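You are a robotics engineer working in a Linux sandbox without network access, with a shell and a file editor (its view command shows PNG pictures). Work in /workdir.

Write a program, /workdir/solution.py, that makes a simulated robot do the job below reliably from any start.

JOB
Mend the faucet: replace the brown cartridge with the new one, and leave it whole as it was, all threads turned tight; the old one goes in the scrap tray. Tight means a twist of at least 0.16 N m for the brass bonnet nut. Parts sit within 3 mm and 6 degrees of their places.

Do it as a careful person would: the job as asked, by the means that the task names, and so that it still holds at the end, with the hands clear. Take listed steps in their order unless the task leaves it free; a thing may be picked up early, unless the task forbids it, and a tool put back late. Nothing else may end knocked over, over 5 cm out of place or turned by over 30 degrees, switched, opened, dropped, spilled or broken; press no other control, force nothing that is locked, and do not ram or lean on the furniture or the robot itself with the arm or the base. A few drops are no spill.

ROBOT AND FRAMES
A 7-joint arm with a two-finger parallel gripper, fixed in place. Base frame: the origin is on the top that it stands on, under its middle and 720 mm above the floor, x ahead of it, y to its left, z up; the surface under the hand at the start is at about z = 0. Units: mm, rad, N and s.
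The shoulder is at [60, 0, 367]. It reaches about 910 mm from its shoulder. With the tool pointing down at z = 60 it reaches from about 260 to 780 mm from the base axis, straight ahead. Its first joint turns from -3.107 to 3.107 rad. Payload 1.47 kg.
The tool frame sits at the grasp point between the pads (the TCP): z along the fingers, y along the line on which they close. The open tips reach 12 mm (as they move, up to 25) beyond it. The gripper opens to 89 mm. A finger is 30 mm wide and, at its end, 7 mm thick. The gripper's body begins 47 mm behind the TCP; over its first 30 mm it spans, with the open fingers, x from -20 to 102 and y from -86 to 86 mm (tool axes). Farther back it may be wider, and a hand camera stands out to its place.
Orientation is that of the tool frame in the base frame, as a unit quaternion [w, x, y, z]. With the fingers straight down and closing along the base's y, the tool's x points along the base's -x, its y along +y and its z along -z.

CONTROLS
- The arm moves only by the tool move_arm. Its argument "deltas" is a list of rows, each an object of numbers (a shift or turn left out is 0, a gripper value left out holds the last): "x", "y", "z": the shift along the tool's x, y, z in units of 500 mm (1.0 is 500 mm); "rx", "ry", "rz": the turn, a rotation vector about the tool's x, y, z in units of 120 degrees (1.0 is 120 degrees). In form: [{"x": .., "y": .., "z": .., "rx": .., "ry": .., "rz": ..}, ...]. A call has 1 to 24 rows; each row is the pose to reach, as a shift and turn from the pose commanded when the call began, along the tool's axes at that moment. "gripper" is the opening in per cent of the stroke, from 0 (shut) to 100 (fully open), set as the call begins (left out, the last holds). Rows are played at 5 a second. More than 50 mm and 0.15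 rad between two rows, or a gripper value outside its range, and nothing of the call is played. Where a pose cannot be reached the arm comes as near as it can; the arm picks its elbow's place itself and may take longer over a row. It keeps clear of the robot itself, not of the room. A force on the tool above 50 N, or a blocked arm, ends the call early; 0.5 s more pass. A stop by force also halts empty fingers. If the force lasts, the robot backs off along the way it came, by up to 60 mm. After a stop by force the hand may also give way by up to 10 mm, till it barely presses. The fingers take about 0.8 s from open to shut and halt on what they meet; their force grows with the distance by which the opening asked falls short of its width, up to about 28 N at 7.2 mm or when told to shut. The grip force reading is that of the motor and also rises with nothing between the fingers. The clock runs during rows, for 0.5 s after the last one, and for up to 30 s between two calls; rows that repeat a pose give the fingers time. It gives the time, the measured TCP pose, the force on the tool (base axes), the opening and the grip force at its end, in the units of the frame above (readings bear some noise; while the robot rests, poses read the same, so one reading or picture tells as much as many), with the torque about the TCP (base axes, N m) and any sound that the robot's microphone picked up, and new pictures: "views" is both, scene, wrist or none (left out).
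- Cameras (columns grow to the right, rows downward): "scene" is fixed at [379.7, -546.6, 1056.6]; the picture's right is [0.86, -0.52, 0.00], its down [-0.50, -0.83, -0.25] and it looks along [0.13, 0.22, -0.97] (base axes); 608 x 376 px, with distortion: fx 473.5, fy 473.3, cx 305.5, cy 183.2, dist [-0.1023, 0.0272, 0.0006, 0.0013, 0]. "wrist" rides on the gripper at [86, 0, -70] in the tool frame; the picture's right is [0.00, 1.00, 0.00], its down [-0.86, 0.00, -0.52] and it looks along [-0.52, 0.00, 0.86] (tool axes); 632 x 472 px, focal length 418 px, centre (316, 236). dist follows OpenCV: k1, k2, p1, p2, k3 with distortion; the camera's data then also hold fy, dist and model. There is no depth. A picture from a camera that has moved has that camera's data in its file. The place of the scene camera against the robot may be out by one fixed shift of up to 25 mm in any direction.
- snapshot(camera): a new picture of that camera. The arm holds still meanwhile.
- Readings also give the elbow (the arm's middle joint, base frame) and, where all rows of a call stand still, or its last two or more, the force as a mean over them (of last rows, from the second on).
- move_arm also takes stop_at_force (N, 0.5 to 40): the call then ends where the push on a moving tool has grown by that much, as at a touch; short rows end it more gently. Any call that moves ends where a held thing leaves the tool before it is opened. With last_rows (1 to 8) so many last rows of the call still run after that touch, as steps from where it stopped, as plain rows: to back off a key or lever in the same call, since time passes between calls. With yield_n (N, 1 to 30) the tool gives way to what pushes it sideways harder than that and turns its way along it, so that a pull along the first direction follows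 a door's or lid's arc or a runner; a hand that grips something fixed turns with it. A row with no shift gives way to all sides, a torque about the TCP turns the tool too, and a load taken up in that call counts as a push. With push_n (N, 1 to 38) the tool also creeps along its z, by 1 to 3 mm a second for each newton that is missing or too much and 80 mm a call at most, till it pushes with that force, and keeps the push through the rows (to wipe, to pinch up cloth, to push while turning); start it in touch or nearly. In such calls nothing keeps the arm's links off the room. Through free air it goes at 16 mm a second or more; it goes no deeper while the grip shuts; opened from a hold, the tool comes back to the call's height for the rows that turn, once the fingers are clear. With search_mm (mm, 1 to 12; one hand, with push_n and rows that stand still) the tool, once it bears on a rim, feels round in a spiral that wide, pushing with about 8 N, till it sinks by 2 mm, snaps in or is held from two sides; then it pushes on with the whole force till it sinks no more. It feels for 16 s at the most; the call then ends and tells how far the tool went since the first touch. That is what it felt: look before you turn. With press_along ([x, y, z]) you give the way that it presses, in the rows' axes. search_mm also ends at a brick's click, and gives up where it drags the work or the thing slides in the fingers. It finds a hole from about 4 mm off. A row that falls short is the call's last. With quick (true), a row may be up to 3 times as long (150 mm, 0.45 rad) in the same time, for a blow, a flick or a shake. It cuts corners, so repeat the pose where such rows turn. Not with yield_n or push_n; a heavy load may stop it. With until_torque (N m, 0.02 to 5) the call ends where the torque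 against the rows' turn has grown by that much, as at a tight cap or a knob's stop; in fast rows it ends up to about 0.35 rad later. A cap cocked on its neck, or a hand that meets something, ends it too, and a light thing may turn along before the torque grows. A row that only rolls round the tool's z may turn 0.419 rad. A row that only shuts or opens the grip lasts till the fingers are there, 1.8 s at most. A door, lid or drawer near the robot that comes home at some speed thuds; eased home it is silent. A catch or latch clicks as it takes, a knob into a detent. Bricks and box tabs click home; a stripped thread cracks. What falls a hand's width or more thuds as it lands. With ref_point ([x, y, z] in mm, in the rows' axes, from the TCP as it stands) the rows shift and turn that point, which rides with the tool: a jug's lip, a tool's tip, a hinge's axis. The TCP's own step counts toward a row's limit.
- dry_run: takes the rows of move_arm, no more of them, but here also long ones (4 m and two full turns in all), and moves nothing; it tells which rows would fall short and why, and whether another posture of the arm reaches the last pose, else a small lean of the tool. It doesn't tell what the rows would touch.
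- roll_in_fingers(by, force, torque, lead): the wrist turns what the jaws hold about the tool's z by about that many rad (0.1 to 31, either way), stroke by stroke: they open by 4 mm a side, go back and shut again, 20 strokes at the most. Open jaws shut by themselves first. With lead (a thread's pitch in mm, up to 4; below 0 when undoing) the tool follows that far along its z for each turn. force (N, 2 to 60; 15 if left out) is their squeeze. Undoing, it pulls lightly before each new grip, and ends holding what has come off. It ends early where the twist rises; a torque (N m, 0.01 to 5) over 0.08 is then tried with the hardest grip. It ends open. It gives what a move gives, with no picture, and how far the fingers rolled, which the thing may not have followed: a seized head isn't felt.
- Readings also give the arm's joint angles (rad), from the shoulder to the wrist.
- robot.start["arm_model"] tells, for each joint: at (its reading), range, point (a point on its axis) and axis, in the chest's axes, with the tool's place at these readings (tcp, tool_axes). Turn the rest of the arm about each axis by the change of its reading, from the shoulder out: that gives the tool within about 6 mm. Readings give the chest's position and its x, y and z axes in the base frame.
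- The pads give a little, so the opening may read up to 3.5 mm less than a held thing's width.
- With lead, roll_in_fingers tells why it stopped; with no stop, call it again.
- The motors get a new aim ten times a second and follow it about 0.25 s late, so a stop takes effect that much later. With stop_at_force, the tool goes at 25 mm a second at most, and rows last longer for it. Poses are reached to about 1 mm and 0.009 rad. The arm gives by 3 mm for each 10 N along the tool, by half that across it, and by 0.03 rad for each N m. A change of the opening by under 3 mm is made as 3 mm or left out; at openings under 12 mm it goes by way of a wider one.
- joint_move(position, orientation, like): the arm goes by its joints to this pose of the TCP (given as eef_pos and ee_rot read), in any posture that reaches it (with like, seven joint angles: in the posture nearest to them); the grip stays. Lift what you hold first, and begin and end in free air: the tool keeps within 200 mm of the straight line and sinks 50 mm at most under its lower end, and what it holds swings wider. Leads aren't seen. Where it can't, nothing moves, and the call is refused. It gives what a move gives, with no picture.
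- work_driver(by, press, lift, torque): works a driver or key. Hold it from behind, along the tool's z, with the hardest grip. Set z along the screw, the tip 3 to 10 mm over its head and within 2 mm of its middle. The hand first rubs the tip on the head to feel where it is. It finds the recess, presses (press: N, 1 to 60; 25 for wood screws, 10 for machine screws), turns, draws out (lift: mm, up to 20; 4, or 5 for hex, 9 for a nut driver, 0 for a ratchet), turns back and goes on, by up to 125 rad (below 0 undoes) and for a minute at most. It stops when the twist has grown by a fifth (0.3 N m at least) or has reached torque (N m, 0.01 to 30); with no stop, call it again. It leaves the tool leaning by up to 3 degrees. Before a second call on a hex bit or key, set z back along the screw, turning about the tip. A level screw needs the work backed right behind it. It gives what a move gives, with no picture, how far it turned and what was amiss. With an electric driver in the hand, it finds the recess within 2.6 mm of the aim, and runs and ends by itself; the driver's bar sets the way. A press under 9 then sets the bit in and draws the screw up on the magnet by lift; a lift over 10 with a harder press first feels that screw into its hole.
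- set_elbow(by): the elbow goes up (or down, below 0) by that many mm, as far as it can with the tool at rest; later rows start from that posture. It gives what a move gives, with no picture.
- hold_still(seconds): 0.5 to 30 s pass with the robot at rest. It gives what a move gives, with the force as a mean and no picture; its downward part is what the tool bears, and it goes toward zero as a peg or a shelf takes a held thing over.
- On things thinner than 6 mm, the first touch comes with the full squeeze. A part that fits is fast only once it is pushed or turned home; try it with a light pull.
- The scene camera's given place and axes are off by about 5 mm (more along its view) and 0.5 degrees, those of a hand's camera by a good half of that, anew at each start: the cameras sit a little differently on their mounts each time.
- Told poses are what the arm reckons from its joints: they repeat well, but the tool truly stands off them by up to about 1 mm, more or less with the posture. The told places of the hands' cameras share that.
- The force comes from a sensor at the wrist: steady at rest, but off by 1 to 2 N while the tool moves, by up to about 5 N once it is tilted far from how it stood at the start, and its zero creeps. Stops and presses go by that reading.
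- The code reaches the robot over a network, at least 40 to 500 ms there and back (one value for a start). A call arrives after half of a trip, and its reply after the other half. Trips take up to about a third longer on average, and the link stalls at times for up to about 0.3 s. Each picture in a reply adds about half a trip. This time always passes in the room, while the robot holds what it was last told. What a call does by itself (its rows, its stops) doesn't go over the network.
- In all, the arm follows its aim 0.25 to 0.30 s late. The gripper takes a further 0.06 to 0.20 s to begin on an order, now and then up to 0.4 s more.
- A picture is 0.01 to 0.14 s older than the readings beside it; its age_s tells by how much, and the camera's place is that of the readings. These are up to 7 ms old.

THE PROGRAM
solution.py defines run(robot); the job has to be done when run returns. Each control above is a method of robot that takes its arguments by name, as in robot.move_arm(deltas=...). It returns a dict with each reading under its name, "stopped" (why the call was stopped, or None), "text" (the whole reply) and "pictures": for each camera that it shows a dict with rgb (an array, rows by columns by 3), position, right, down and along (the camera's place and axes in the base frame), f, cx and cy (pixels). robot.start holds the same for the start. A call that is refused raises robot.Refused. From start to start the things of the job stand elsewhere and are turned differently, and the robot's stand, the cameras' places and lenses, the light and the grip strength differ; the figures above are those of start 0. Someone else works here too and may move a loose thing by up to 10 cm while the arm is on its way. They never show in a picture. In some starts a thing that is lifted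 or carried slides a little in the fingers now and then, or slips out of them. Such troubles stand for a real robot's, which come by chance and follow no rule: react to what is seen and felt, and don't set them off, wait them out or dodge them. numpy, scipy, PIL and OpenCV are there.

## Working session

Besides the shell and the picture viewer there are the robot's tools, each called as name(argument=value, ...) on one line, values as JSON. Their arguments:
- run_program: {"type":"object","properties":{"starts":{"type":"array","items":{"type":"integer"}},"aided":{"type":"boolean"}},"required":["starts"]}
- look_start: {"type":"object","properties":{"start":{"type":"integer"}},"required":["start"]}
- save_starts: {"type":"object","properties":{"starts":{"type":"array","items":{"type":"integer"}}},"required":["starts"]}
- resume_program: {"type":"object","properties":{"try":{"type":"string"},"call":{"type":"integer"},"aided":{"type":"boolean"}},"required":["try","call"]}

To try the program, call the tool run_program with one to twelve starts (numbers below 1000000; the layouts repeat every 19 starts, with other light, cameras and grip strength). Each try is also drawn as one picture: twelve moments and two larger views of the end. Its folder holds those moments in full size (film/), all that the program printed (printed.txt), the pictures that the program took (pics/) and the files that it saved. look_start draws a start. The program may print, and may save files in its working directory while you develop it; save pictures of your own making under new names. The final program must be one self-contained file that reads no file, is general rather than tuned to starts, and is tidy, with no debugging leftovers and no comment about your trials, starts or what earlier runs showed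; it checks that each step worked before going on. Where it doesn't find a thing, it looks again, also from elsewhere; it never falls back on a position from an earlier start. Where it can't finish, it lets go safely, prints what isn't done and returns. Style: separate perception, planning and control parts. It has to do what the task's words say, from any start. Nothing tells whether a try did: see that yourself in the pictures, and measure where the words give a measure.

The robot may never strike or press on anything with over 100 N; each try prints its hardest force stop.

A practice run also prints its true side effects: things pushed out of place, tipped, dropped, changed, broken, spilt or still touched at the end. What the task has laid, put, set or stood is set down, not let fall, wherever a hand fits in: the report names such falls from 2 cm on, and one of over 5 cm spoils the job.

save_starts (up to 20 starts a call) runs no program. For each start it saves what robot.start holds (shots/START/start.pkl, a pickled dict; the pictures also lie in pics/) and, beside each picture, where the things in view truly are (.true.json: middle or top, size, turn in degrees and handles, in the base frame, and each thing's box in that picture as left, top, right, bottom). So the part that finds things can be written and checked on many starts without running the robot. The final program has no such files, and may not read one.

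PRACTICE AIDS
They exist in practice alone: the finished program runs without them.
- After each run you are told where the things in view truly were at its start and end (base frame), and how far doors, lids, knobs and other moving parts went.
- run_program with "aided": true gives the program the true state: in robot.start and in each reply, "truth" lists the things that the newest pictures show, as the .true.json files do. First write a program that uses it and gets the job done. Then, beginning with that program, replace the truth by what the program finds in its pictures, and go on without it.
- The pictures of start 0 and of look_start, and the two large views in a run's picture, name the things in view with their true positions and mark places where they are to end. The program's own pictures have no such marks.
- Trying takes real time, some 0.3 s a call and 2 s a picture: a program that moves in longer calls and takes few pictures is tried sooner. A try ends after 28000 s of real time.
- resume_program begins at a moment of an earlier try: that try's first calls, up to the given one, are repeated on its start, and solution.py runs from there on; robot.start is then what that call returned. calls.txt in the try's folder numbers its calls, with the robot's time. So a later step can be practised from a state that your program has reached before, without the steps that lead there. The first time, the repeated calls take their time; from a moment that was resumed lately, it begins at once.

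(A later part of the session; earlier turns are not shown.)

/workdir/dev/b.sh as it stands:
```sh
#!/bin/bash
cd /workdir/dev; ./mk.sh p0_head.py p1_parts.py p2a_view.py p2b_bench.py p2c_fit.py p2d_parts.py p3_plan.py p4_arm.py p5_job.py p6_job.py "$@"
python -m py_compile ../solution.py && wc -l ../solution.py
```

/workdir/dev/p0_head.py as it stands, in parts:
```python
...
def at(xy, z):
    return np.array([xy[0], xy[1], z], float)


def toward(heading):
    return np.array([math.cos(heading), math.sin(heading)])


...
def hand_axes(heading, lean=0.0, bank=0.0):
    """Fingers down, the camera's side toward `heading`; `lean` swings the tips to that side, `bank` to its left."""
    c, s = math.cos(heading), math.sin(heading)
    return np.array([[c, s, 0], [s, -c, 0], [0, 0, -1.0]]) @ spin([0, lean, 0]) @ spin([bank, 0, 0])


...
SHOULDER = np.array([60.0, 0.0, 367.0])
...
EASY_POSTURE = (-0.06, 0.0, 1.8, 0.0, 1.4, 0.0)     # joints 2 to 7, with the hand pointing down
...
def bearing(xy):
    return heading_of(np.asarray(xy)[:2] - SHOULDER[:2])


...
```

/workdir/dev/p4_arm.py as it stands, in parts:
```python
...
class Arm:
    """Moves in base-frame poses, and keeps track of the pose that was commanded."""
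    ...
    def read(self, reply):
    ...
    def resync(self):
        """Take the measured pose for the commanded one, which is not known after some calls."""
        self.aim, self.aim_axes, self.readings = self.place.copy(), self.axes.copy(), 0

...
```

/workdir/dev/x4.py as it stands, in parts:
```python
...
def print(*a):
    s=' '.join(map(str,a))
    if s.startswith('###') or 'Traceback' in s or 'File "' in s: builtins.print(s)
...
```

```bash
cd /workdir/dev; cat p2c_fit.py p2d_parts.py; cat w.py st.py crop.py k.sh f.sh
```

```text
# ======================================================================================
# Perception: fitting outlines to pictures
# ======================================================================================

GOOD_MATCH = 0.55


def outline(shape, pose, view, spacing=3.0):
    """Points about `spacing` pixels apart on the visible edges of a thing, and the edges' directions."""
    shape, eye = shape.seen_in(pose), (view.place - pose.foot) @ pose.axes
    step = spacing / view.scale(pose.foot)
    points, tangents, lines = [], [], list(shape.lines)
    for size, z, *middle in shape.rims:
        angles = np.linspace(0, 2 * math.pi, max(8, int(2 * math.pi * size / step)), endpoint=False)
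        c, s = np.cos(angles), np.sin(angles)
        points.append(np.column_stack([size * c, size * s, 0 * c]) + at(middle or (0, 0), z))
        tangents.append(np.column_stack([-s, c, 0 * c]))
    for _, size, low, high in shape.tubes:
        if np.hypot(*eye[:2]) > 1.2 * size:
            for side in (-1, 1):
                xy = size * toward(heading_of(eye) + side * math.acos(size / np.hypot(*eye[:2])))
                lines.append((at(xy, low + 0.5), at(xy, high - 0.5)))
    for a, b in np.array(lines, float):
        length = np.linalg.norm(np.cross(b - a, unit(eye - a)))
        points.append(np.linspace(a, b, int(length / step) + 1))
        tangents.append(np.tile(unit(b - a), (len(points[-1]), 1)))
    points, tangents = np.vstack(points), np.vstack(tangents)
    free = ~behind_tubes(shape.tubes, points, eye)
    points, tangents = pose.place(points[free]), tangents[free] @ pose.axes.T
    seen = view.shows(points)
    return points[seen], tangents[seen]


def behind_tubes(tubes, points, eye, margin=0.35):
    """Whether the sight from the eye to each point runs through one of the tubes."""
    rays = eye - points
    rise = np.where(np.abs(rays[:, 2]) < 1e-6, 1e-6, rays[:, 2])
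    nearest = -(points[:, :2] * rays[:, :2]).sum(axis=1) / np.maximum((rays[:, :2] ** 2).sum(axis=1), 1e-9)
    hidden = np.zeros(len(points), bool)
    for inner, outer, low, high in tubes:
        a, b = np.sort(np.clip([(low + margin - points[:, 2]) / rise, (high - margin - points[:, 2]) / rise], 0, 1), axis=0)
        first, last, least = (np.linalg.norm(points[:, :2] + t[:, None] * rays[:, :2], axis=1)
                              for t in (a, b, np.clip(nearest, a, b)))
        hidden |= (b > a) & (least < outer - margin) & (np.maximum(first, last) > inner + margin)
    return hidden


def match(shape, pose, view):
    """The share of a thing's outline that the picture bears out."""
    points, tangents = outline(shape, pose, view)
    if len(points) < 12:
        return 0.0
    return float(view.agreement(view.project(points), view.normals(points, tangents)).mean())


def evidence(shape, pose, view):
    """How much of a picture a pose explains; unlike the match, this can be compared between different poses."""
    return (match(shape, pose, view) - GOOD_MATCH) * len(outline(shape, pose, view)[0])


def weakest_match(shape, pose, view):
    """The match of those edges whose direction is borne out least; edges of other things leave it low."""
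    points, tangents = outline(shape, pose, view, 2.0)
    normals = view.normals(points, tangents)
    scores = view.agreement(view.project(points), normals)
    if pose.quarters == 1:
        count, sectors = 2, np.abs(tangents @ pose.up) > 0.7
    else:
        count, sectors = 3, (np.arctan2(normals[:, 1], normals[:, 0]) % math.pi * 3 / math.pi).astype(int)
    return min(scores[sectors == i].mean() if np.any(sectors == i) else 0.0 for i in range(count))


def slide_onto(shape, pose, view, shifts):
    """The best of many shifts of a pose: (pose, match)."""
    points, tangents = outline(shape, pose, view, 4.0)
    if len(points) < 12:
        return pose, 0.0
    scores = view.agreement(view.project(points + shifts[:, None]), view.normals(points, tangents)).mean(axis=1)
    return Pose(pose.foot + shifts[scores.argmax()], pose.axes), float(scores.max())


def grid(first, second, reach, step):
    """Shifts along two directions."""
    a, b = (np.arange(-math.ceil(r / step), math.ceil(r / step) + 1) * step for r in np.broadcast_to(reach, 2))
    return (a[:, None, None] * np.asarray(first, float) + b[:, None] * np.asarray(second, float)).reshape(-1, 3)


def level_grid(reach, step):
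    return grid([1, 0, 0], [0, 1, 0], reach, step)


def refine(shape, pose, views, spread, frame=np.eye(3), pivot=0.0, reaches=(4.0, 3.0, 2.0, 1.5, 1.5)):
    """Move a pose till its outline lies on the pictures' edges.

    `spread` tells how far it may plausibly shift along and turn about the axes of `frame`;
    it turns about the point at the height `pivot` on its axis.
    """
    twists = np.kron(np.eye(2), frame) * np.asarray(spread, float)
    moved = np.zeros(6)
    for reach in reaches:
        centre, rows = pose.point(pivot), []
        for view in views:
            points, tangents = outline(shape, pose, view, 2.0)
            if len(points):
                pixels, normals = view.project(points), view.normals(points, tangents)
                effects = [((view.project(points + 0.01 * (twist[:3] + np.cross(twist[3:], points - centre))) - pixels)
                            * normals).sum(axis=1) / 0.01 for twist in twists.T]
                rows.append(np.column_stack([*effects, *view.nearest_edges(pixels, normals, reach)]))
        if not rows:
            break
        rows = np.vstack(rows)
        effects, offsets, step = rows[:, :6], rows[:, 6], np.zeros(6)
        for tolerance in (1.0, 0.6, 0.4):
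            weights = rows[:, 7] / (1 + ((offsets - effects @ step) / (tolerance * reach)) ** 2) ** 2
            step = np.linalg.solve(effects.T * weights @ effects + np.eye(6), effects.T @ (weights * offsets) - moved)
        moved += step
        twist = twists @ step
        pose = Pose(pose.foot + twist[:3], pose.axes).turned(twist[3:], pivot)
    return pose


# ======================================================================================
# Perception: the parts
# ======================================================================================

def colour_masks(hues):
    red, blue = hues[..., 0], hues[..., 1]
    return {"red": (red > 0.42) & (red > -0.9 * blue), "brass": (blue < -0.5) & (red < -0.9 * blue), "blue": blue - red > 0.42}


def has_colour(part, pose, view):
    """Whether the picture has the part's colour where the part would be."""
    angles = np.arange(12) * math.pi / 6
    points = pose.place(np.array([at((outer - 2.0) * toward(angle), z) for _, outer, low, high in part.shape.tubes[:2]
                                  for z in np.linspace(low, high, 5)[1:4] for angle in angles]))
    shares = {name: mask.mean() for name, mask in colour_masks(sample(view.hues, view.project(points))).items()}
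    if part.colour != "plain":
        return shares[part.colour] > 0.2
    return shares["red"] < 0.3 and shares["blue"] < 0.3 and (part is OLD or shares["brass"] < 0.5)


def settle(shape, guess, view, reach, long):
    """The best fit among the poses that rest as a guessed one does."""
    shifts = level_grid(reach, 1.2 / view.scale(guess.foot))
    tries = [slide_onto(shape, guess.turned(turn * UP, 0.0), view, shifts) for turn in 0.06 * np.arange(-4 * long, 4 * long + 1)]
    return refine(shape, max(tries, key=lambda pair: pair[1])[0], [view], [2, 2, 0, 0, 0, 0.05 * long])


def find_resting(part, guess, view, either_way):
    """A part near the pose in which it is thought to rest, or None. With `either_way`, its ends may be swapped."""
    reach, long = 12.0 if either_way else 8.0, lengthwise(part, guess) is not None
    if either_way and part in (NUT, DOME, LEVER):
        swapped = guess.turned(math.pi * (UP if guess.quarters == 1 and part is not LEVER else guess.front), part.height / 2)
        guess = max((guess, swapped), key=lambda way: sum(evidence(shape, settle(shape, way, view, reach, long), view)
                                                          for shape in (part.shape, replace(part.shape, lit=()))))
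    pose = settle(part.shape, guess, view, reach, long)
    return pose if match(part.shape, pose, view) > GOOD_MATCH and has_colour(part, pose, view) else None


def find_propped(part, guess, view):
    """A part near a level pose that is in fact a little tilted, as when it rests on an edge; or None."""
    shape, long = replace(part.shape, lit=()), lengthwise(part, guess)
    tilted = [guess.turned(at(0.2 * toward((long or 0.0) + turn), 0.0), part.height / 2) for turn in np.arange(4) * math.pi / 2]
    fits = [refine(shape, settle(shape, pose, view, 12.0, long is not None), [view], [3, 3, 5, 0.07, 0.07, 0.05],
                   pivot=part.height / 2) for pose in tilted]
    pose = max(fits, key=lambda fit: match(shape, fit, view))
    score = min(match(shape, pose, view), match(part.shape, pose, view))
    return pose if score > 0.5 and has_colour(part, pose, view) else None


def find_on_axis(part, seat, view, rise, sway):
    """A part on the faucet's axis, at most `rise` above its seat and `sway` beside it: (pose, match)."""
    shifts = level_grid(sway, 0.5)[:, None] + np.arange(0.0, rise + 0.1, 0.5)[:, None] * UP
    shape = CARTRIDGE.above(COLLAR_Z + 2.0 - seat.foot[2]) if part.shape is CARTRIDGE else part.shape
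    pose, _ = slide_onto(shape, seat, view, shifts.reshape(-1, 3))
    side, up = (2.0 * (sway > 0), 2.0 * (rise > 0))
    lever = 0.05 * (part is LEVER)
    pose = refine(shape, pose, [view], [side, side, up, lever / 5, lever, lever], seat.axes, pivot=0.5 * part.height)
    return pose, match(shape, pose, view) * has_colour(part, pose, view)


def find_stem(seat, view, hidden_below):
    """The seated cartridge, which may lean in its socket, from what shows of it above a height; or None."""
    shape = CARTRIDGE.above(hidden_below - seat.foot[2])
    points, tangents = outline(shape, seat, view)
    leans = level_grid(0.09, 0.005)
    scores = view.agreement(view.project(points + leans[:, None] * (points[:, 2:] - SOCKET_Z)), view.normals(points, tangents))
    pose = seat.turned(np.cross(UP, leans[scores.mean(axis=1).argmax()]), SOCKET_Z - seat.foot[2])
    pose = refine(shape, pose, [view], [0.5, 0.5, 0, 0.003, 0.003, 0], pivot=60.0, reaches=(2.0, 1.5, 1.5))
    return pose if match(shape, pose, view) > 0.45 else None


def centre_in_hand(part, pose, view):
    """A part that was just gripped at a known height."""
    shifts = grid(view.hand[1][:, 1], np.cross(view.hand[1][:, 1], UP), (1.5, 4.0), 0.3)
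    pose, _ = slide_onto(part.shape, pose, view, shifts)
    pose = refine(part.shape, pose, [view], [1, 1, 0, 0, 0, 0.03 * (part is LEVER)], reaches=(3.0, 2.0, 1.5, 1.5))
    return pose, match(part.shape, pose, view)


def follow_in_hand(part, pose, view):
    """A held part that may have slid down or swung between the pads: (pose, match)."""
    place, axes, opening = view.hand
    pivot = float(np.clip((place + (tip_reach(opening) - 8.0) * axes[:, 2] - pose.foot) @ pose.up, 0, part.height))
    slides = np.arange(-4.0, part.height - part.tip_height + 4.0, 0.4)[:, None] * -UP
    tries = []
    for swing in np.arange(-0.36, 0.361, 0.04):
        found, score = slide_onto(part.shape, pose.turned(swing * axes[:, 1], pivot), view, slides)
        tries.append((score - 0.15 * abs(swing), found))
    frame = np.column_stack([np.cross(axes[:, 1], UP), axes[:, 1], UP])
    found = refine(part.shape, max(tries, key=lambda pair: pair[0])[1], [view], [0.02, 0.1, 3, 0, 0.05, 0], frame, pivot)
    same, other = match(part.shape, pose, view), match(part.shape, found, view)
    return (pose, same) if same > other - 0.06 else (found, other)


def resting_poses(part, xy, floor):
    """The ways in which a part can rest on a level surface, with its middle over `xy`."""
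    turns = [spin(turn * UP) for turn in np.arange(0.0, 2 * math.pi, 0.15)]
    if part is LEVER:
        ways = [turn @ spin([roll, 0, 0]) for turn in turns for roll in np.arange(4) * math.pi / 2]
    else:
        ways = [np.eye(3)]
        if part in (NUT, DOME):
            ways.append(spin([math.pi, 0, 0]))
        if part not in (RING, WASHER):
            ways += [turn @ spin([0, math.pi / 2, 0]) for turn in turns]
    return [at_rest(part, axes, xy, floor) for axes in ways]


def likely_places(part, view):
    """Pixels where there are edges in all directions and, for a coloured part, its colour."""
    size = 0.3 * part.width * view.scale(view.on_level(view.centre, MAT_Z))
    clutter = cv2.GaussianBlur(np.linalg.norm(view.grain, axis=2), (0, 0), size)
    clutter -= np.linalg.norm(cv2.GaussianBlur(view.grain, (0, 0), size), axis=2)
    if part.colour != "plain":
        clutter *= np.sqrt(cv2.GaussianBlur(colour_masks(view.hues)[part.colour].astype(np.float32), (0, 0), size))
    window = np.ones((2 * int(1.5 * size) + 1,) * 2)
    rows, columns = np.nonzero((clutter >= cv2.dilate(clutter, window)) & (clutter > 0.04))
    return [np.array([c, r], float) for r, c in sorted(zip(rows, columns), key=lambda cell: -clutter[cell])]


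def search(part, view, bench):
    """A part anywhere in a picture, standing or fallen; None if it is not seen."""
    view, fits = view.without_rims([bench.plate, bench.tray]), []

    def possible(pose):
        return (view.shows(pose.place(part.boxes)).mean() > 0.8 and has_colour(part, pose, view)
                and bench.may_show(part, pose.point(part.height / 2), view.place))

    def certain(pose):
        return evidence(part.shape, pose, view) > 4.0 and (part is NEW or weakest_match(part.shape, pose, view) > 0.3)

    places = [view.on_level(pixel, MAT_Z + 0.4 * part.height) for pixel in likely_places(part, view)]
    for place in [place for place in places if bench.may_show(part, place, view.place)][:16]:
        shifts = level_grid(8.0 + 0.25 * part.height, 1.5 / view.scale(place))
        tries = [slide_onto(part.shape, pose, view, shifts) for pose in resting_poses(part, place, bench.floor(place) + 0.5)]
        fits += [refine(part.shape, pose, [view], [3, 3, 0, 0, 0, 0.1], pivot=part.height / 2)
                 for pose, _ in sorted(tries, key=lambda pair: -pair[1])[:4]]
    fits = sorted(filter(possible, fits), key=lambda pose: -evidence(part.shape, pose, view))
    propped = (find_propped(part, pose, view) for pose in fits[:3] if bench.astride(part, pose))
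    return next(filter(certain, itertools.chain(fits, filter(None, propped))), None)


import pickle, sys, traceback, time
np.set_printoptions(precision=2,suppress=True,linewidth=220)
LOG=open('log.txt','w')
def stack():
    f=sys._getframe(2); out=[]; part=None
    while f:
        s=f.f_locals.get('self')
        if isinstance(s,Handler):
            out.append(f.f_code.co_name)
            if isinstance(f.f_locals.get('part'),Part): part=f.f_locals['part'].name
        f=f.f_back
    return (part or '')+'/'+'.'.join(n for n in out[::-1] if n not in('attempt',))
def tilt_of(o):
    w,x,y,z=o['ee_rot']; return np.round(-57.3*Rotation.from_quat([x,y,z,w]).as_matrix()[:2,2],1).tolist()
class Spy:
    def __init__(s,robot): s.r=robot; s.start=robot.start; s.Refused=robot.Refused; s.n=0; s.tag='start'; s.shots=[]; s.last=robot.start; s.note(robot.start)
    def note(s,o):
        pics={k:{**v,'rgb':cv2.imencode('.png',v['rgb'])[1]} for k,v in o['pictures'].items()}
        s.shots.append(dict(tag=s.tag,call=s.n,pictures=pics,truth=o.get('truth'),**{k:s.last.get(k) for k in('eef_pos','ee_rot','width')}))
        if o.get('truth'):
            LOG.write('     truth '+' | '.join(f"{t['name'].split()[-1] if 'cartr' not in t['name'] else t['name'].split()[0]} {t['centre']} y{t['yaw']} t{t['tilt']}" for t in o['truth'] if 'centre' in t and 'tilt' in t and any(k in t['name'] for k in('lever','dome','ring','nut','washer','cartridge','body')))+'\n')
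    def __getattr__(s,name):
        def f(**k):
            s.tag=stack()
            o=getattr(s.r,name)(**k); s.n+=1
            if 'eef_pos' in o:
                s.last=o
                ex=[l for l in o['text'].split('\n') if not l.startswith('joints allow') and l.split(':')[0] not in ('stops so far','hardest press of base, trunk or arm so far','time','eef_pos','ee_rot','contact_force','moment','width','grasp_force','joint angles','elbow','chest position','chest axes','mean force')]
                LOG.write(f"{s.n} {s.tag} {name[:4]}{len(k.get('deltas',''))} { {a:round(b,2) if isinstance(b,float) else b for a,b in k.items() if not isinstance(b,list)} or ''} t{o['time']} p{o['eef_pos']} F{o['contact_force']} w{o['width']} q7 {o['joint angles'][6]}{' q56 '+str(o['joint angles'][4:6]) if abs(o['joint angles'][4])>1 else ''} Z{tilt_of(o)} M{o['moment']} E{o['elbow'][2]:.0f} J{[round(q,2) for q in o['joint angles'][:6]]} {ex or ''}\n")
            else: LOG.write(f"{s.n} {s.tag} {name} shot {len(s.shots)}\n")
            if o.get('pictures'): s.note(o)
            LOG.flush()
            return o
        return f
    def save(s): pickle.dump(s.shots,open('shots.pkl','wb'))
def show(x):
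    if isinstance(x,Pose): return f"Pose({x.foot} h{math.degrees(heading_of(x.front)):.1f} up{x.up*57.3})"
    if isinstance(x,Slab): return f"Slab({x.middle} h{math.degrees(x.heading):.2f})"
    if isinstance(x,Part): return x.name
    if isinstance(x,Grip): return f"Grip({x.place} {np.array(heading_and_lean(x.axes))} {x.square})"
    if isinstance(x,(tuple,list)): return '('+', '.join(show(y) for y in x if not isinstance(y,(View,Bench)))+')'
    if isinstance(x,np.ndarray): return str(np.array(heading_and_lean(x))) if x.shape==(3,3) else str(x).replace('\n','')
    if isinstance(x,(float,np.floating)): return f"{x:.2f}"
    return str(x)[:60]
def traced(fn,args=True):
    def g(*a,**k):
        t=time.process_time(); r=fn(*a,**k)
        LOG.write(f"     > {fn.__name__}{show(a) if args else ''} = {show(r)} [{time.process_time()-t:.1f}s]\n"); return r
    return g
for _n in 'find_propped find_resting follow_plate find_on_axis find_stem centre_in_hand follow_in_hand search shows_tray'.split(): globals()[_n]=traced(globals()[_n])
for _n in 'find_mat find_plate find_tray next_peck calibrate'.split(): globals()[_n]=traced(globals()[_n],False)
for _n in 'choose_grip choose_spot choose_tray_spot'.split(): setattr(Bench,_n,traced(getattr(Bench,_n),False))
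_init=Mishap.__init__
def _said(self,*a): _init(self,*a); LOG.write(f"!!! MISHAP {a}\n")
Mishap.__init__=_said
_attempt=Repair.attempt
def dump(r):
    b=r.bench; nm=lambda d:{p.name:v for p,v in d.items()}
    return dict(mounting=r.arm.mounting,bias=r.arm.bias,looks=r.arm.looks,aim=r.arm.aim,aim_axes=r.arm.aim_axes,last_seen=nm(r.last_seen),
      slabs={k:vars(getattr(b,k)) for k in('mat','plate','tray')},stack=[p.name for p in b.stack],loose={k:vars(v) for k,v in nm(b.loose).items()},
      axis_on_plate=b.axis_on_plate,stem=vars(b.stem_on_plate),facing=b.facing)
STATES={}
def attempt(self,step,part=None):
    if self.bench:
        STATES[self.robot.n]=(step.__name__,part and part.name,copy.deepcopy(dump(self))); pickle.dump(STATES,open('states.pkl','wb'))
    return _attempt(self,step,part)
Repair.attempt=attempt
def restore(robot,path,call):
    d=pickle.load(open(path,'rb'))[call][2]; P={p.name:p for p in(LEVER,DOME,RING,NUT,WASHER,OLD,NEW)}
    r=Repair(robot); a=r.arm; a.mounting,a.bias,a.looks=d['mounting'],d['bias'],d['looks']; a.read(robot.start); a.aim,a.aim_axes=d['aim'],d['aim_axes']
    b=r.bench=Bench(*(Slab(**d['slabs'][k]) for k in('mat','plate','tray'))); b.stack=[P[n] for n in d['stack']]; b.loose={P[n]:Pose(**v) for n,v in d['loose'].items()}
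    b.axis_on_plate,b.stem_on_plate,b.facing=d['axis_on_plate'],Pose(**d['stem']),d['facing']; r.last_seen={P[n]:v for n,v in d['last_seen'].items()}
    return r
_run=run
def run(robot):
    spy=Spy(robot)
    try: _run(spy)
    except Exception: print(traceback.format_exc()[-1200:]); LOG.write(traceback.format_exc())
    finally: spy.save(); LOG.flush()


import random
def stress(robot,seed,chance,parts=None):
    rng=random.Random(seed); spy=Spy(robot); inner=Spy.__getattr__; box={'armed':False,'n':0}
    def move_arm(**k):
        r=box.get('r'); rows=k['deltas']; real=inner(spy,'move_arm')
        if r and box['armed'] and r.part and 'stop_at_force' not in k and len(rows)>=3 and abs(rows[-1]['x'])+abs(rows[-1]['y'])+abs(rows[-1]['z'])>0.04 and rng.random()<chance:
            i=rng.randrange(1,len(rows)-1); box['armed']=False; box['n']+=1
            real(**{**k,'deltas':rows[:i]})
            m=lambda w:(np.array([w['x'],w['y'],w['z']]),spin(np.array([w['rx'],w['ry'],w['rz']])*math.radians(120)))
            p0,R0=m(rows[i-1]); more=[]
            for w in rows[i:i+3]:
                p,R=m(w); more.append(dict(zip('x y z rx ry rz'.split(),map(float,[*(R0.T@(p-p0)),*(Rotation.from_matrix(R0.T@R).as_rotvec()/math.radians(120))]))))
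            o=real(deltas=more,gripper=min(100,(r.gripped+5)/.888)); o=real(deltas=[{}]*4); o=real(deltas=[{}],gripper=0.0)
            s=inner(spy,'snapshot')(camera='scene'); T={t['name']:t for t in s.get('truth',[])}
            key={'lever':'lever','dome':'dome','limit ring':'ring','bonnet nut':'nut','washer':'washer','old cartridge':'brown','new cartridge':'new c'}[r.part.name]
            t=[(t['centre'],t['tilt']) for n,t in T.items() if key in n]
            LOG.write(f"### SLIP {r.part.name} {spy.tag} at {o['eef_pos']} -> {t}\n")
            return {**o,'stopped':'the held thing left the tool (test)'}
        return real(**k)
    spy.move_arm=move_arm
    r=box['r']=Repair(spy)
    steps=[(r.survey,None),(r.calibrate,None)]+[(r.lay_aside,p) for p in (LEVER,DOME,RING,NUT,WASHER)]+[(r.scrap,OLD)]+[(r.install,p) for p in (NEW,WASHER,NUT,RING,DOME,LEVER)]+[(r.check_tray,OLD)]
    try:
        for step,part in steps:
            box['armed']=parts is None or part in parts
            try: r.attempt(step,part)
            except Mishap as e:
                print('### FAILED',step.__name__,part and part.name); LOG.write(f'### FAILED {step.__name__} {part and part.name}\n')
                if r.part or part in (None,NEW) or step==r.lay_aside and part in r.bench.stack: break
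        r.leave()
    except Exception: print(traceback.format_exc()[-1200:]); LOG.write(traceback.format_exc())
    finally: spy.save(); LOG.flush()
import builtins
def print(*a):
    s=' '.join(map(str,a))
    if s.startswith('###') or 'Traceback' in s or 'File "' in s: builtins.print(s)
def run(robot):
    stress(robot,int(abs(robot.start['pictures']['scene']['position'][0])*100),0.45)
"""crop.py key run:shot ... -> /tmp/m.png crops about the true place"""
from off import *
KEY={'lever':'lever','dome':'dome','ring':'ring','nut':'nut','washer':'washer','old':'brown','new':'new c'}
def true(run,i,key):
    for j in range(i,-1,-1):
        for t in shots(run)[j].get('truth') or []:
            if KEY[key] in t['name']: return t
def mounting(run):
    st=pickle.load(open(f'/workdir/runs/{run}/states.pkl','rb')); return st[max(st)][2]['mounting']
def crop(run,i,key,size=70,out=300,draw=None):
    v=view(run,i,mounting(run)); c=np.array(true(run,i,key)['centre'],float); px=v.project(c); h=size*v.scale(c)
    M=np.array([[out/(2*h),0,out/2-px[0]*out/(2*h)],[0,out/(2*h),out/2-px[1]*out/(2*h)]])
    im=cv2.warpAffine(v.rgb[...,::-1].astype(np.uint8),M,(out,out),flags=cv2.INTER_CUBIC)
    if draw:
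        for q in v.project(S.outline(draw[0],draw[1],v,3.0)[0]): cv2.circle(im,tuple(int(x) for x in M@[*q,1]),1,(0,255,0),-1)
    cv2.putText(im,f'{run[:3]}_{run[9:]}:{i}',(3,12),0,0.4,(0,0,255)); return im
def sheet(ims,n=4):
    ims=ims+[0*ims[0]]*(-len(ims)%n); cv2.imwrite('/tmp/m.png',np.vstack([np.hstack(ims[i:i+n]) for i in range(0,len(ims),n)]))
if __name__=='__main__':
    sheet([crop(a.split(':')[1],int(a.split(':')[2]),a.split(':')[0]) for a in sys.argv[1:]])
#!/bin/bash
# k.sh run from to truthkey : key lines only
awk -v a=$2 -v b=$3 -v k="$4" '/^[0-9]/{n=$1} n<a||n>b{next} /snapshot shot/{shot=$NF} /truth/{m=split($0,t,"|"); for(i=1;i<=m;i++) if(t[i]~k && t[i]!=last){last=t[i]; print n" T" t[i]}; next} /###|MISHAP|> search|> find_resting|> find_propped|> choose_|heard|short|limit at/{print n" s"shot" "$0}' /workdir/runs/$1/log.txt | grep -v "set_0" | sed -E "s/ +/ /g; s/\[ /[/g; s/\.0([],])/\1/g; s/([0-9])\.[0-9]{2}([] ])/\1\2/g; s/ \[[0-9]+\.[0-9]s\]//; s/M\[[^]]*\]//; s/find_resting\([a-z ]+, Pose\([^)]*\), (True|False)\)/rest/" | cut -c1-${5:-150}
#!/bin/bash
# f.sh run from to truthkey width
awk -v a=$2 -v b=$3 '/^[0-9]/{n=$1} n>=a&&n<=b' /workdir/runs/$1/log.txt | grep -v snapshot | sed -E "s/; the commanded pose now lies on the row's line, as far along as the tool got//; s/the force on the tool changed by as much as was asked/touch/; s/\{'stop_at_force': ([0-9.]+)\}/sf\1/; s/ +/ /g; s/\[ /[/g; s/\.0([],])/\1/g; s/M\[[^]]*\]//; s/ t[0-9]+\.[0-9] / /" | awk -v k="$4" '/truth/{n=split($0,a,"|"); for(i=1;i<=n;i++) if(a[i]~k) print "   T" a[i]; next} {print}' | cut -c1-${5:-200}
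```

```bash
cd /workdir/dev; ls ../runs | tail -8; grep -n "MISHAP\|###\|join" ../runs/034_start6/log.txt | cut -c1-160 | head -40; cat ../runs/034_start6/printed.txt | head; grep -n "refus" -i ../runs/034_start6/calls.txt | head
```

```text
032_start4
032_start7
033_start13
033_start4
034_start13
034_start4
034_start6
034_start9
59:### SLIP lever lever/lay_aside.take_off.draw_out.rise at [62.4, -384.3, 220.4] -> [([41.0, -408.0, 168.0], 25)]
60:!!! MISHAP ('the held thing left the tool (test)',)
101:!!! MISHAP ("stopped in row 3: the arm was blocked (arm near the robot's body); the commanded pose is now the measured one",)
107:!!! MISHAP ('something is in its way',)
129:!!! MISHAP ('something is in its way',)
150:!!! MISHAP ('something is in its way',)
155:95 lever/lay_aside.park.cross.go move10  t186.7 p[-41.5, -476.1, 292.9] F[0.4, 0.0, -0.9] w31.7 q7 3.009 q56 [-3.081, -0.525] Z[4.2, 28.3] M[0.01, 0.04, -0.
156:!!! MISHAP ('the arm fell short',)
159:97 lever/lay_aside.park.cross move8  t190.2 p[-41.5, -474.8, 361.5] F[0.3, 0.1, -1.0] w31.7 q7 3.009 q56 [-3.07, -0.71] Z[3.8, 28.4] M[-0.02, 0.03, -0.02] E
160:!!! MISHAP ('the arm fell short',)
161:98 lever/lay_aside.park.cross.go move7  t191.2 p[-40.5, -474.5, 358.9] F[0.3, 0.2, -0.8] w31.7 q7 3.011 q56 [-3.072, -0.703] Z[3.8, 28.4] M[-0.02, 0.03, -0.
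162:!!! MISHAP ('the arm fell short',)
165:100 lever/lay_aside.park.cross move5  t194.6 p[-41.0, -472.4, 411.9] F[0.4, 0.0, -0.9] w31.7 q7 3.021 q56 [-3.074, -0.857] Z[3.4, 28.4] M[0.0, 0.04, -0.03] 
166:!!! MISHAP ('the arm fell short',)
167:101 lever/lay_aside.park.cross.go move10  t195.6 p[-40.2, -472.1, 409.5] F[-0.1, 0.0, -0.8] w31.7 q7 3.028 q56 [-3.068, -0.838] Z[3.4, 28.7] M[0.01, -0.02, 
168:!!! MISHAP ('the arm fell short',)
172:104 lever/lay_aside.park.cross.go move11  t199.6 p[-40.0, -471.0, 428.1] F[0.3, -0.1, -0.7] w31.7 q7 3.037 q56 [-3.075, -0.89] Z[3.4, 28.7] M[0.03, 0.02, -0
173:!!! MISHAP ('the arm fell short',)
177:107 lever/lay_aside.park.cross.go move11  t203.6 p[-39.2, -470.8, 427.5] F[0.2, 0.0, -0.6] w31.7 q7 3.039 q56 [-3.077, -0.888] Z[3.4, 28.7] M[0.02, 0.01, -0
178:!!! MISHAP ('the arm fell short',)
182:110 lever/lay_aside.park.cross.go move11  t207.6 p[-38.2, -470.6, 426.9] F[0.3, 0.1, -0.5] w31.7 q7 3.051 q56 [-3.075, -0.892] Z[3.2, 28.5] M[0.01, 0.02, -0
183:!!! MISHAP ('the arm fell short',)
187:113 lever/lay_aside.park.cross.go move11  t211.6 p[-37.4, -470.3, 427.6] F[0.3, 0.1, -0.7] w31.7 q7 3.046 q56 [-3.067, -0.883] Z[3.2, 29.0] M[0.01, 0.03, -0
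188:!!! MISHAP ('the arm fell short',)
192:116 lever/lay_aside.park.cross.go move11  t215.6 p[-36.4, -470.0, 427.0] F[0.2, -0.2, -0.6] w31.7 q7 3.049 q56 [-3.068, -0.883] Z[3.0, 28.9] M[0.04, 0.01, -
193:!!! MISHAP ('the arm fell short',)
194:!!! MISHAP ('no try worked',)
195:### FAILED lay_aside lever
199:119 lever/leave.lay_aside.park.cross.go move11  t219.6 p[-36.7, -469.0, 427.8] F[0.1, 0.1, -0.7] w31.7 q7 3.063 q56 [-3.075, -0.883] Z[3.3, 28.9] M[0.0, 0.0
200:!!! MISHAP ('the arm fell short',)
### FAILED lay_aside lever
```

```bash
cd /workdir/dev; sed -n 40,110p ../runs/034_start6/calls.txt | cut -c1-200; cat x4.py | head -30
```

```text
40 70.3 s snapshot
41 72.1 s move_arm
42 74.9 s move_arm
43 76.2 s move_arm
44 76.3 s snapshot
45 77.7 s move_arm
46 79.0 s move_arm
47 80.2 s move_arm
48 80.4 s snapshot
49 83.9 s move_arm
50 84.1 s snapshot
51 86.0 s move_arm
52 87.6 s set_elbow
53 89.4 s move_arm
54 91.0 s set_elbow
55 92.1 s move_arm
56 93.6 s set_elbow
57 94.6 s move_arm
58 99.7 s move_arm
59 101.6 s move_arm
60 103.4 s move_arm
61 107.1 s move_arm
62 108.8 s set_elbow
63 111.0 s move_arm
64 112.2 s set_elbow
65 115.8 s move_arm
66 118.2 s move_arm
67 119.3 s set_elbow
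68 119.5 s snapshot
69 123.4 s move_arm
70 125.7 s move_arm
71 126.9 s set_elbow
72 130.5 s move_arm
73 132.9 s move_arm
74 134.1 s set_elbow
75 139.2 s move_arm
76 141.0 s move_arm
77 142.8 s move_arm
78 146.6 s move_arm
79 149.0 s move_arm
80 150.1 s set_elbow
81 153.8 s move_arm
82 156.1 s move_arm
83 157.3 s set_elbow
84 157.4 s snapshot
85 161.4 s move_arm
86 163.8 s move_arm
87 164.9 s set_elbow
88 168.6 s move_arm
89 171.0 s move_arm
90 172.1 s set_elbow
91 177.2 s move_arm
92 179.1 s move_arm
93 181.0 s move_arm
94 184.8 s move_arm
95 186.7 s move_arm
96 188.6 s move_arm
97 190.2 s move_arm
98 191.2 s move_arm
99 193.0 s move_arm
100 194.6 s move_arm
101 195.6 s move_arm
102 197.4 s move_arm
103 198.6 s move_arm
104 199.6 s move_arm
105 201.4 s move_arm
106 202.6 s move_arm
107 203.6 s move_arm
108 205.4 s move_arm
109 206.6 s move_arm
110 207.6 s move_arm


import random,builtins
def print(*a):
    s=' '.join(map(str,a))
    if s.startswith('###') or 'Traceback' in s or 'File "' in s: builtins.print(s)
KEY={'lever':'lever','dome':'dome','limit ring':'ring','bonnet nut':'nut','washer':'washer','old cartridge':'brown','new cartridge':'new c'}
def run(robot):
    rng=random.Random(int(abs(robot.start['pictures']['scene']['position'][0])*100)); spy=Spy(robot); r=Repair(spy); a=r.arm
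    try:
        r.attempt(r.survey); r.attempt(r.calibrate); b=r.bench
        for part,n in ((LEVER,5),(DOME,3),(RING,0),(NUT,3)):
            r.attempt(r.lay_aside,part); out=[]
            try:
                if n: r.attempt(r.take_up,part)
                for k in range(n):
                    spots=b.mat.place(grid([1,0,0],[0,1,0],(45,300),15.0)[:,:2]); spots=spots[[330<radius(s)<560 for s in spots]]
                    xy=spots[np.min([o.outside(spots) for o in b.obstacles()],axis=0).argmax()]
                    h=bearing(xy)+rng.uniform(-1.8,1.8); z=rng.uniform(110,210)
                    r.cross(at(xy,z+20),hand_axes(h))
                    tilt=[rng.choice((-1,1))*rng.uniform(.7,1.0),0,0] if part is LEVER or k==1 else [0,rng.uniform(.6,.85),0]
                    a.move((at(xy,z),hand_axes(h)@spin(tilt))); r.release(); a.wait(1.0); a.move((at(xy,z+30),hand_axes(h)))
                    s=spy.snapshot(camera='scene'); t=[(t['centre'],t['tilt']) for t in s.get('truth',[]) if KEY[part.name] in t['name']]
                    LOG.write(f"### DROP {part.name} from {z:.0f} -> {t}\n"); n0=spy.n
                    out.append(t and t[0][1])
                    r.attempt(r.take_up,part); s=spy.snapshot(camera='scene'); t=[t['tilt'] for t in s.get('truth',[]) if KEY[part.name] in t['name']]
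                    out.append(f'ok{t}/{spy.n-n0}'); LOG.write(f"### GOT {t}\n")
                r.attempt(r.lay_aside,part)
            except Mishap as e:
                out.append('FAILED'); LOG.write('### FAILED\n')
```

```bash
cd /workdir/dev; grep -c join ../runs/03[234]*/log.txt; grep -h "join" ../runs/0[23]*/log.txt | cut -c1-260 | head -8; grep "^[0-9]" ../runs/034_start6/log.txt | sed -n 48,100p | grep -v snapshot | sed -E 's/F\[[^]]*\]//; s/M\[[^]]*\]//; s/lever\/lay_aside.//; s/q56 \[[^]]*\]//' | cut -c1-170
```

```text
../runs/032_start10/log.txt:0
../runs/032_start13/log.txt:0
../runs/032_start4/log.txt:4
../runs/032_start7/log.txt:2
../runs/033_start13/log.txt:0
../runs/033_start4/log.txt:5
../runs/034_start13/log.txt:0
../runs/034_start4/log.txt:1
../runs/034_start6/log.txt:11
../runs/034_start9/log.txt:1
179 dome/install.pick.cross.go move24 {'gripper': 78.83} t828.9 p[154.5, -415.8, 262.3] F[0.6, 0.6, 0.6] w69.9 q7 3.06 Z[4.3, 5.0] M[-0.09, 0.08, -0.01] E430 ['out of reach, approached as far as the arm can: row 9 (row 9: joint 6, 7 at its end (1 is at the sho
184 dome/install.pick.cross.go move19 {'gripper': 78.83} t836.4 p[151.7, -416.1, 240.8] F[0.6, 0.6, 0.1] w69.9 q7 3.061 Z[0.5, -2.1] M[-0.09, 0.08, 0.0] E445 ['out of reach, approached as far as the arm can: row 4 (row 4: joint 6, 7 at its end (1 is at the sho
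189 dome/install.pick.cross.go move20 {'gripper': 78.83} t843.5 p[148.6, -416.5, 228.2] F[0.3, 0.5, 0.7] w69.9 q7 3.061 Z[-4.2, -6.8] M[-0.09, 0.04, -0.01] E458 ['out of reach, approached as far as the arm can: row 4 (row 4: joint 6, 7 at its end (1 is at the 
194 dome/install.pick.cross.go move20 {'gripper': 78.83} t850.6 p[146.7, -417.3, 217.6] F[0.9, 0.8, 0.4] w69.9 q7 3.058 Z[-10.2, -8.8] M[-0.13, 0.13, -0.01] E467 ['out of reach, approached as far as the arm can: row 4 (row 4: joint 6, 7 at its end (1 is at the
198 dome/install.pick.cross.go move17 {'gripper': 78.83} t856.5 p[145.8, -416.4, 216.4] F[0.8, 1.1, 0.6] w69.9 q7 3.067 Z[-10.5, -8.6] M[-0.17, 0.13, -0.03] E467 ['out of reach, approached as far as the arm can: row 1 (row 1: joint 6, 7 at its end (1 is at the
202 dome/install.pick.cross.go move16 {'gripper': 78.83} t862.2 p[144.9, -415.2, 216.2] F[0.8, 0.5, 0.5] w69.9 q7 3.06 Z[-10.9, -8.4] M[-0.07, 0.11, -0.01] E468 ['out of reach, approached as far as the arm can: row 1 (row 1: joint 6, 7 at its end (1 is at the 
206 dome/install.pick.cross.go move16 {'gripper': 78.83} t868.0 p[144.6, -414.8, 215.8] F[0.7, 0.5, 0.4] w69.9 q7 3.065 Z[-11.0, -8.4] M[-0.09, 0.11, 0.0] E468 ['out of reach, approached as far as the arm can: row 1 (row 1: joint 6, 7 at its end (1 is at the s
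210 dome/install.pick.cross.go move16 {'gripper': 78.83} t873.9 p[144.1, -414.4, 215.6] F[1.0, 0.8, 0.6] w69.9 q7 3.061 Z[-11.0, -8.4] M[-0.12, 0.15, -0.01] E469 ['out of reach, approached as far as the arm can: row 1 (row 1: joint 6, 7 at its end (1 is at the
49 park.cross.go move10  t83.9 p[-77.4, -313.8, 133.6]  w32.0 q7 -1.166 Z[0.1, 18.9]  E659 J[-0.6, -0.14, -1.3, 2.88, 0.82, -0.04] 
51 park.cross.go move5  t86.0 p[-77.1, -311.9, 133.8]  w32.0 q7 -1.314 Z[0.0, 28.4]  E618 J[-0.44, -0.55, -1.57, 2.98, 0.72, -0.42] 
52 park.cross set_0 {'by': 300.0} t87.6 p[-77.4, -311.6, 133.3]  w32.0 q7 -0.627 Z[0.1, 28.3]  E642 J[-0.43, -0.31, -1.82, 3.03, -0.12, -0.36] ['out of reach, approached 
53 park.cross move15  t89.4 p[-77.6, -311.3, 161.8]  w32.0 q7 -0.937 Z[0.2, 28.4]  E648 J[-0.93, -0.37, -1.16, 3.04, 0.36, -0.21] ["stopped in row 3: the arm was blocked 
54 park.cross set_0 {'by': 300.0} t91.0 p[-77.6, -311.2, 161.6]  w32.0 q7 -0.361 Z[0.2, 28.4]  E652 J[-1.02, -0.28, -1.31, 3.04, -0.43, -0.21] ['out of reach, approached 
55 park.cross.go move2  t92.1 p[-77.0, -311.7, 134.1]  w32.0 q7 -0.529 Z[0.1, 28.8]  E643 J[-0.39, -0.28, -1.9, 3.03, -0.25, -0.38] 
56 park.cross set_0 {'by': 300.0} t93.6 p[-77.1, -311.7, 134.0]  w32.0 q7 -0.131 Z[-0.0, 28.7]  E649 J[0.07, -0.17, -2.47, 2.99, -0.72, -0.44] ['out of reach, approached 
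57 park.set_down.go move2  t94.6 p[-77.6, -311.0, 133.9]  w32.0 q7 -0.119 Z[0.1, 28.3]  E649 J[0.07, -0.16, -2.46, 2.98, -0.72, -0.42] 
58 park.set_down move21 {'stop_at_force': 3.0} t99.7 p[-78.1, -311.0, 41.1]  w31.7 q7 -0.71 Z[0.2, 28.3]  E561 J[0.44, -0.7, -2.71, 2.88, -0.15, -0.76] ["stopped in row 2
59 lever/recover move6  t101.6 p[-78.1, -311.1, 41.1]  w31.7 q7 -0.71 Z[0.1, 28.3]  E561 J[0.44, -0.7, -2.71, 2.88, -0.15, -0.76] 
60 withdraw.rise move6  t103.4 p[-77.4, -311.0, 133.1]  w31.7 q7 -0.208 Z[0.1, 28.3]  E649 J[-0.08, -0.18, -2.29, 3.0, -0.62, -0.41] 
61 park.cross move15  t107.1 p[-76.7, -311.2, 429.3]  w31.7 q7 1.686  Z[0.2, 28.5]  E621 J[-0.4, 0.66, -2.36, 2.21, -2.17, -1.36] 
62 park.cross set_0 {'by': 300.0} t108.8 p[-77.4, -311.6, 429.4]  w31.7 q7 2.084  Z[0.3, 28.4]  E657 J[0.37, 0.38, -2.79, 2.14, -2.55, -1.06] ['out of reach, approached a
63 park.cross.go move8  t111.0 p[-173.3, -343.4, 133.0]  w31.7 q7 1.232  Z[-5.7, 27.8]  E599 J[0.09, -0.52, -2.62, 2.23, -2.43, -0.37] 
64 park.cross set_0 {'by': 300.0} t112.2 p[-174.1, -343.6, 133.3]  w31.7 q7 1.005  Z[-5.7, 27.8]  E605 J[0.23, -0.48, -2.8, 2.27, -2.19, -0.42] ['out of reach, approached
65 park.cross move15  t115.8 p[-173.8, -343.9, 429.9]  w31.7 q7 1.883  Z[-5.9, 27.6]  E657 J[0.2, -0.05, -2.65, 1.75, -2.66, -1.14] 
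66 park.cross.go move8  t118.2 p[-174.1, -343.7, 133.7]  w31.7 q7 1.353  Z[-5.9, 27.7]  E597 J[0.06, -0.53, -2.56, 2.2, -2.54, -0.36] 
67 park.cross set_0 {'by': 300.0} t119.3 p[-174.6, -343.7, 133.4]  w31.7 q7 1.021  Z[-6.1, 27.9]  E603 J[0.21, -0.48, -2.78, 2.25, -2.22, -0.42] ['out of reach, approache
69 park.cross move15  t123.4 p[-174.3, -343.4, 430.3]  w31.7 q7 1.876  Z[-6.2, 27.8]  E657 J[0.16, -0.05, -2.61, 1.75, -2.66, -1.14] 
70 park.cross.go move8  t125.7 p[-173.9, -342.9, 133.3]  w31.7 q7 1.367  Z[-6.1, 27.9]  E595 J[0.04, -0.54, -2.54, 2.2, -2.56, -0.36] 
71 park.cross set_0 {'by': 300.0} t126.9 p[-174.1, -342.8, 133.4]  w31.7 q7 1.065  Z[-6.1, 27.9]  E602 J[0.18, -0.49, -2.74, 2.25, -2.26, -0.41] ['out of reach, approache
72 park.cross move15  t130.5 p[-174.3, -343.4, 430.2]  w31.7 q7 1.876  Z[-6.1, 27.9]  E657 J[0.17, -0.05, -2.63, 1.75, -2.66, -1.14] 
73 park.cross.go move8  t132.9 p[-174.1, -343.7, 133.3]  w31.7 q7 1.361  Z[-6.3, 27.7]  E595 J[0.05, -0.54, -2.55, 2.19, -2.56, -0.36] 
74 park.cross set_0 {'by': 300.0} t134.1 p[-174.3, -343.6, 133.6]  w31.7 q7 1.054  Z[-6.3, 27.7]  E603 J[0.2, -0.49, -2.76, 2.25, -2.25, -0.42] ['out of reach, approached
75 park.set_down move21 {'stop_at_force': 3.0} t139.2 p[-174.6, -343.5, 41.1]  w31.7 q7 0.812  Z[-6.1, 27.8]  E528 J[-0.02, -0.84, -2.59, 2.21, -2.23, -0.14] ["stopped in
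76 lever/recover move6  t141.0 p[-174.6, -343.5, 41.1]  w31.7 q7 0.812  Z[-6.1, 27.8]  E528 J[-0.02, -0.84, -2.59, 2.21, -2.23, -0.14] 
77 withdraw.rise move6  t142.8 p[-174.3, -343.4, 133.3]  w31.7 q7 1.012  Z[-6.3, 27.7]  E604 J[0.23, -0.48, -2.8, 2.25, -2.21, -0.43] 
78 park.cross move15  t146.6 p[-174.0, -344.2, 430.1]  w31.7 q7 1.876  Z[-6.3, 27.7]  E657 J[0.21, -0.05, -2.66, 1.75, -2.66, -1.14] 
79 park.cross.go move8  t149.0 p[-121.7, -417.8, 133.5]  w31.7 q7 1.588  Z[-11.3, 26.0]  E579 J[0.36, -0.62, -2.58, 2.01, -2.72, -0.41] 
80 park.cross set_0 {'by': 300.0} t150.1 p[-122.0, -417.7, 133.7]  w31.7 q7 1.433  Z[-11.3, 26.0]  E583 J[0.42, -0.6, -2.69, 2.03, -2.56, -0.43] ['out of reach, approache
81 park.cross move15  t153.8 p[-121.6, -417.9, 429.6]  w31.7 q7 1.997  Z[-11.3, 26.0]  E644 J[0.5, -0.21, -2.67, 1.57, -2.76, -1.14] 
82 park.cross.go move8  t156.1 p[-122.1, -417.9, 133.5]  w31.7 q7 1.508  Z[-11.3, 26.0]  E581 J[0.39, -0.61, -2.64, 2.02, -2.63, -0.42] 
83 park.cross set_0 {'by': 300.0} t157.3 p[-122.6, -418.4, 133.4]  w31.7 q7 1.295  Z[-11.3, 26.0]  E586 J[0.5, -0.58, -2.8, 2.05, -2.41, -0.46] ['out of reach, approached
85 park.cross move15  t161.4 p[-122.3, -417.8, 429.3]  w31.7 q7 1.981  Z[-11.2, 26.2]  E645 J[0.55, -0.2, -2.73, 1.57, -2.74, -1.14] 
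86 park.cross.go move8  t163.8 p[-122.5, -417.8, 133.4]  w31.7 q7 1.508  Z[-11.2, 26.2]  E581 J[0.39, -0.61, -2.63, 2.02, -2.64, -0.42] 
87 park.cross set_0 {'by': 300.0} t164.9 p[-122.4, -417.8, 133.4]  w31.7 q7 1.272  Z[-11.2, 26.2]  E587 J[0.5, -0.57, -2.81, 2.06, -2.39, -0.45] ['out of reach, approache
88 park.cross move15  t168.6 p[-122.7, -417.6, 429.2]  w31.7 q7 1.997  Z[-11.2, 26.2]  E644 J[0.48, -0.21, -2.66, 1.57, -2.76, -1.14] 
89 park.cross.go move8  t171.0 p[-122.2, -418.5, 133.2]  w31.7 q7 1.525  Z[-11.2, 26.2]  E580 J[0.38, -0.61, -2.62, 2.02, -2.65, -0.41] 
90 park.cross set_0 {'by': 300.0} t172.1 p[-122.2, -418.7, 133.6]  w31.7 q7 1.281  Z[-11.2, 26.2]  E586 J[0.5, -0.57, -2.8, 2.05, -2.4, -0.45] ['out of reach, approached 
91 park.set_down move21 {'stop_at_force': 3.0} t177.2 p[-122.6, -418.9, 41.0]  w31.7 q7 1.084  Z[-11.2, 26.2]  E523 J[0.38, -0.86, -2.69, 2.02, -2.38, -0.24] ["stopped in
92 lever/recover move6  t179.1 p[-122.6, -418.9, 41.0]  w31.7 q7 1.084  Z[-11.2, 26.2]  E523 J[0.38, -0.86, -2.69, 2.02, -2.38, -0.24] 
93 withdraw.rise move6  t181.0 p[-122.3, -418.0, 134.1]  w31.7 q7 1.241  Z[-11.2, 26.2]  E588 J[0.53, -0.56, -2.84, 2.06, -2.36, -0.46] 
94 park.cross move15  t184.8 p[-122.0, -417.5, 429.7]  w31.7 q7 1.979  Z[-11.2, 26.2]  E645 J[0.55, -0.2, -2.73, 1.57, -2.74, -1.14] 
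95 park.cross.go move10  t186.7 p[-41.5, -476.1, 292.9]  w31.7 q7 3.009  Z[4.2, 28.3]  E649 J[1.23, -0.15, -3.04, 1.95, -3.08, -0.53] ['out of reach, approached as far as
96 lever/recover move6  t188.6 p[-41.5, -476.1, 292.9]  w31.7 q7 3.009  Z[4.2, 28.3]  E649 J[1.23, -0.15, -3.03, 1.95, -3.08, -0.53] 
97 park.cross move8  t190.2 p[-41.5, -474.8, 361.5]  w31.7 q7 3.009  Z[3.8, 28.4]  E654 J[1.2, -0.09, -3.02, 1.82, -3.07, -0.71] ['out of reach, approached as far as the 
98 park.cross.go move7  t191.2 p[-40.5, -474.5, 358.9]  w31.7 q7 3.011  Z[3.8, 28.4]  E654 J[1.2, -0.09, -3.01, 1.83, -3.07, -0.7] ['out of reach, approached as far as th
99 lever/recover move6  t193.0 p[-40.6, -474.5, 358.9]  w31.7 q7 3.011  Z[3.8, 28.4]  E654 J[1.2, -0.09, -3.01, 1.83, -3.07, -0.7] 
100 park.cross move5  t194.6 p[-41.0, -472.4, 411.9]  w31.7 q7 3.021  Z[3.4, 28.4]  E655 J[1.18, -0.08, -2.99, 1.69, -3.07, -0.86] ['out of reach, approached as far as th
```

```bash
cd /workdir/dev; grep -h " join" ../runs/0[23]*/log.txt | grep "join0" | cut -c1-200 | head -5
cat > x6.py <<'E'


def run(robot):
    a=Arm(robot); print(robot.start['joint angles'], robot.start['eef_pos'])
    def jm(place,axes,like=None):
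        x,y,z,w=Rotation.from_matrix(axes).as_quat().tolist()
        k=dict(position=list(map(float,place)),orientation=[w,x,y,z])
        if like is not None: k['like']=list(map(float,like))
        try:
            r=robot.joint_move(**k); a.read(r); a.resync(); print('OK',r['joint angles'],r['eef_pos'],r['width'],r['time'],r.get('stopped')); return True
        except robot.Refused as e: print('REFUSED',str(e)[:500]); return False
    h=bearing(a.place); P=at(SHOULDER[:2]+460*toward(h),430)
    if jm(P,hand_axes(h),[h,*EASY_POSTURE]): return
    if jm(P,hand_axes(h)): pass
    if jm(P,hand_axes(h),[h,*EASY_POSTURE]): return
    P=at(SHOULDER[:2]+460*toward(h),560)
    if jm(P,hand_axes(h),[h,*EASY_POSTURE]): return
E
./b.sh x6.py
```

```text
582 bonnet nut/take_up.pick.cross join0  t1511.7 p[254.1, -417.0, 429.7] F[-0.1, 0.5, 0.9] w72.0 q7 0.0 Z[0.0, 0.3] M[-0.05, -0.05, 0.0] E663 
145 old cartridge/scrap.cross join0  t326.6 p[468.3, -211.8, 429.4] F[0.2, -0.6, -0.2] w0.0 q7 -0.005 Z[-0.1, -0.1] M[0.09, 0.03, 0.0] E663 
103 dome/recover.locate.overviews.cross join0  t241.4 p[88.6, -459.1, 430.1] F[0.2, 0.0, -0.7] w70.5 q7 0.007 Z[0.2, 0.0] M[0.0, 0.04, -0.01] E663 
161 old cartridge/recover.locate.overviews.cross join0  t349.0 p[469.1, -210.9, 429.8] F[0.2, -0.3, -0.1] w68.3 q7 -0.009 Z[-0.1, -0.1] M[0.04, 0.02, 0.0] E663 J[-0.52, -0.07, 0.04, 1.82, 0.01, 1.39] 
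103 washer/lay_aside.take_off.visit.cross join0  t265.0 p[386.4, -324.8, 430.2] F[0.5, -0.4, -0.4] w44.0 q7 -0.002 Z[0.3, 0.0] M[0.05, 0.08, 0.0] E663 J[-0.81, -0.06, 0.02, 1.81, -0.0, 1.4] 
2056 ../solution.py
```

resume_program(try="034_start6", call=61)

```text
start 6: the program ran to its end; ended at 110 s after 4 calls; force stops 0; side effects: fa lever is still touched; picture: runs/035_start6/film.png
truly, at the start (base frame, mm): faucet body middle [43.0, -405.0, 62.0], turned -42.0 degrees; new cartridge middle [323.0, -740.0, 52.0], turned 90.0 degrees; chrome faucet lever middle [41.0, -406.0, 169.0], turned -42.0 degrees; chrome dome cover middle [61.0, -385.0, 127.0], turned -42.0 degrees; scrap tray top [209.0, -488.0, 16.0], turned 150.0 degrees
truly, at the end (base frame, mm): faucet body middle [43.0, -405.0, 62.0], turned -42.0 degrees; new cartridge middle [323.0, -740.0, 52.0], turned 90.0 degrees; chrome faucet lever middle [-136.0, -451.0, 410.0], turned -21.0 degrees; chrome dome cover middle [61.0, -385.0, 127.0], turned -42.0 degrees; brown cartridge middle [62.0, -384.0, 135.0], turned -42.0 degrees; scrap tray top [209.0, -488.0, 16.0], turned 150.0 degrees
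[-0.403, 0.66, -2.36, 2.211, -2.171, -1.36, 1.686] [-76.3, -311.4, 429.6]
REFUSED it found no way there; nothing moved
OK [-1.555, 0.642, -0.899, 1.044, -2.651, -1.648, 2.824] [-124.6, -421.2, 430.5] 31.7 109.7 None
REFUSED it found no way there; nothing moved
REFUSED it found no way there; nothing moved
```

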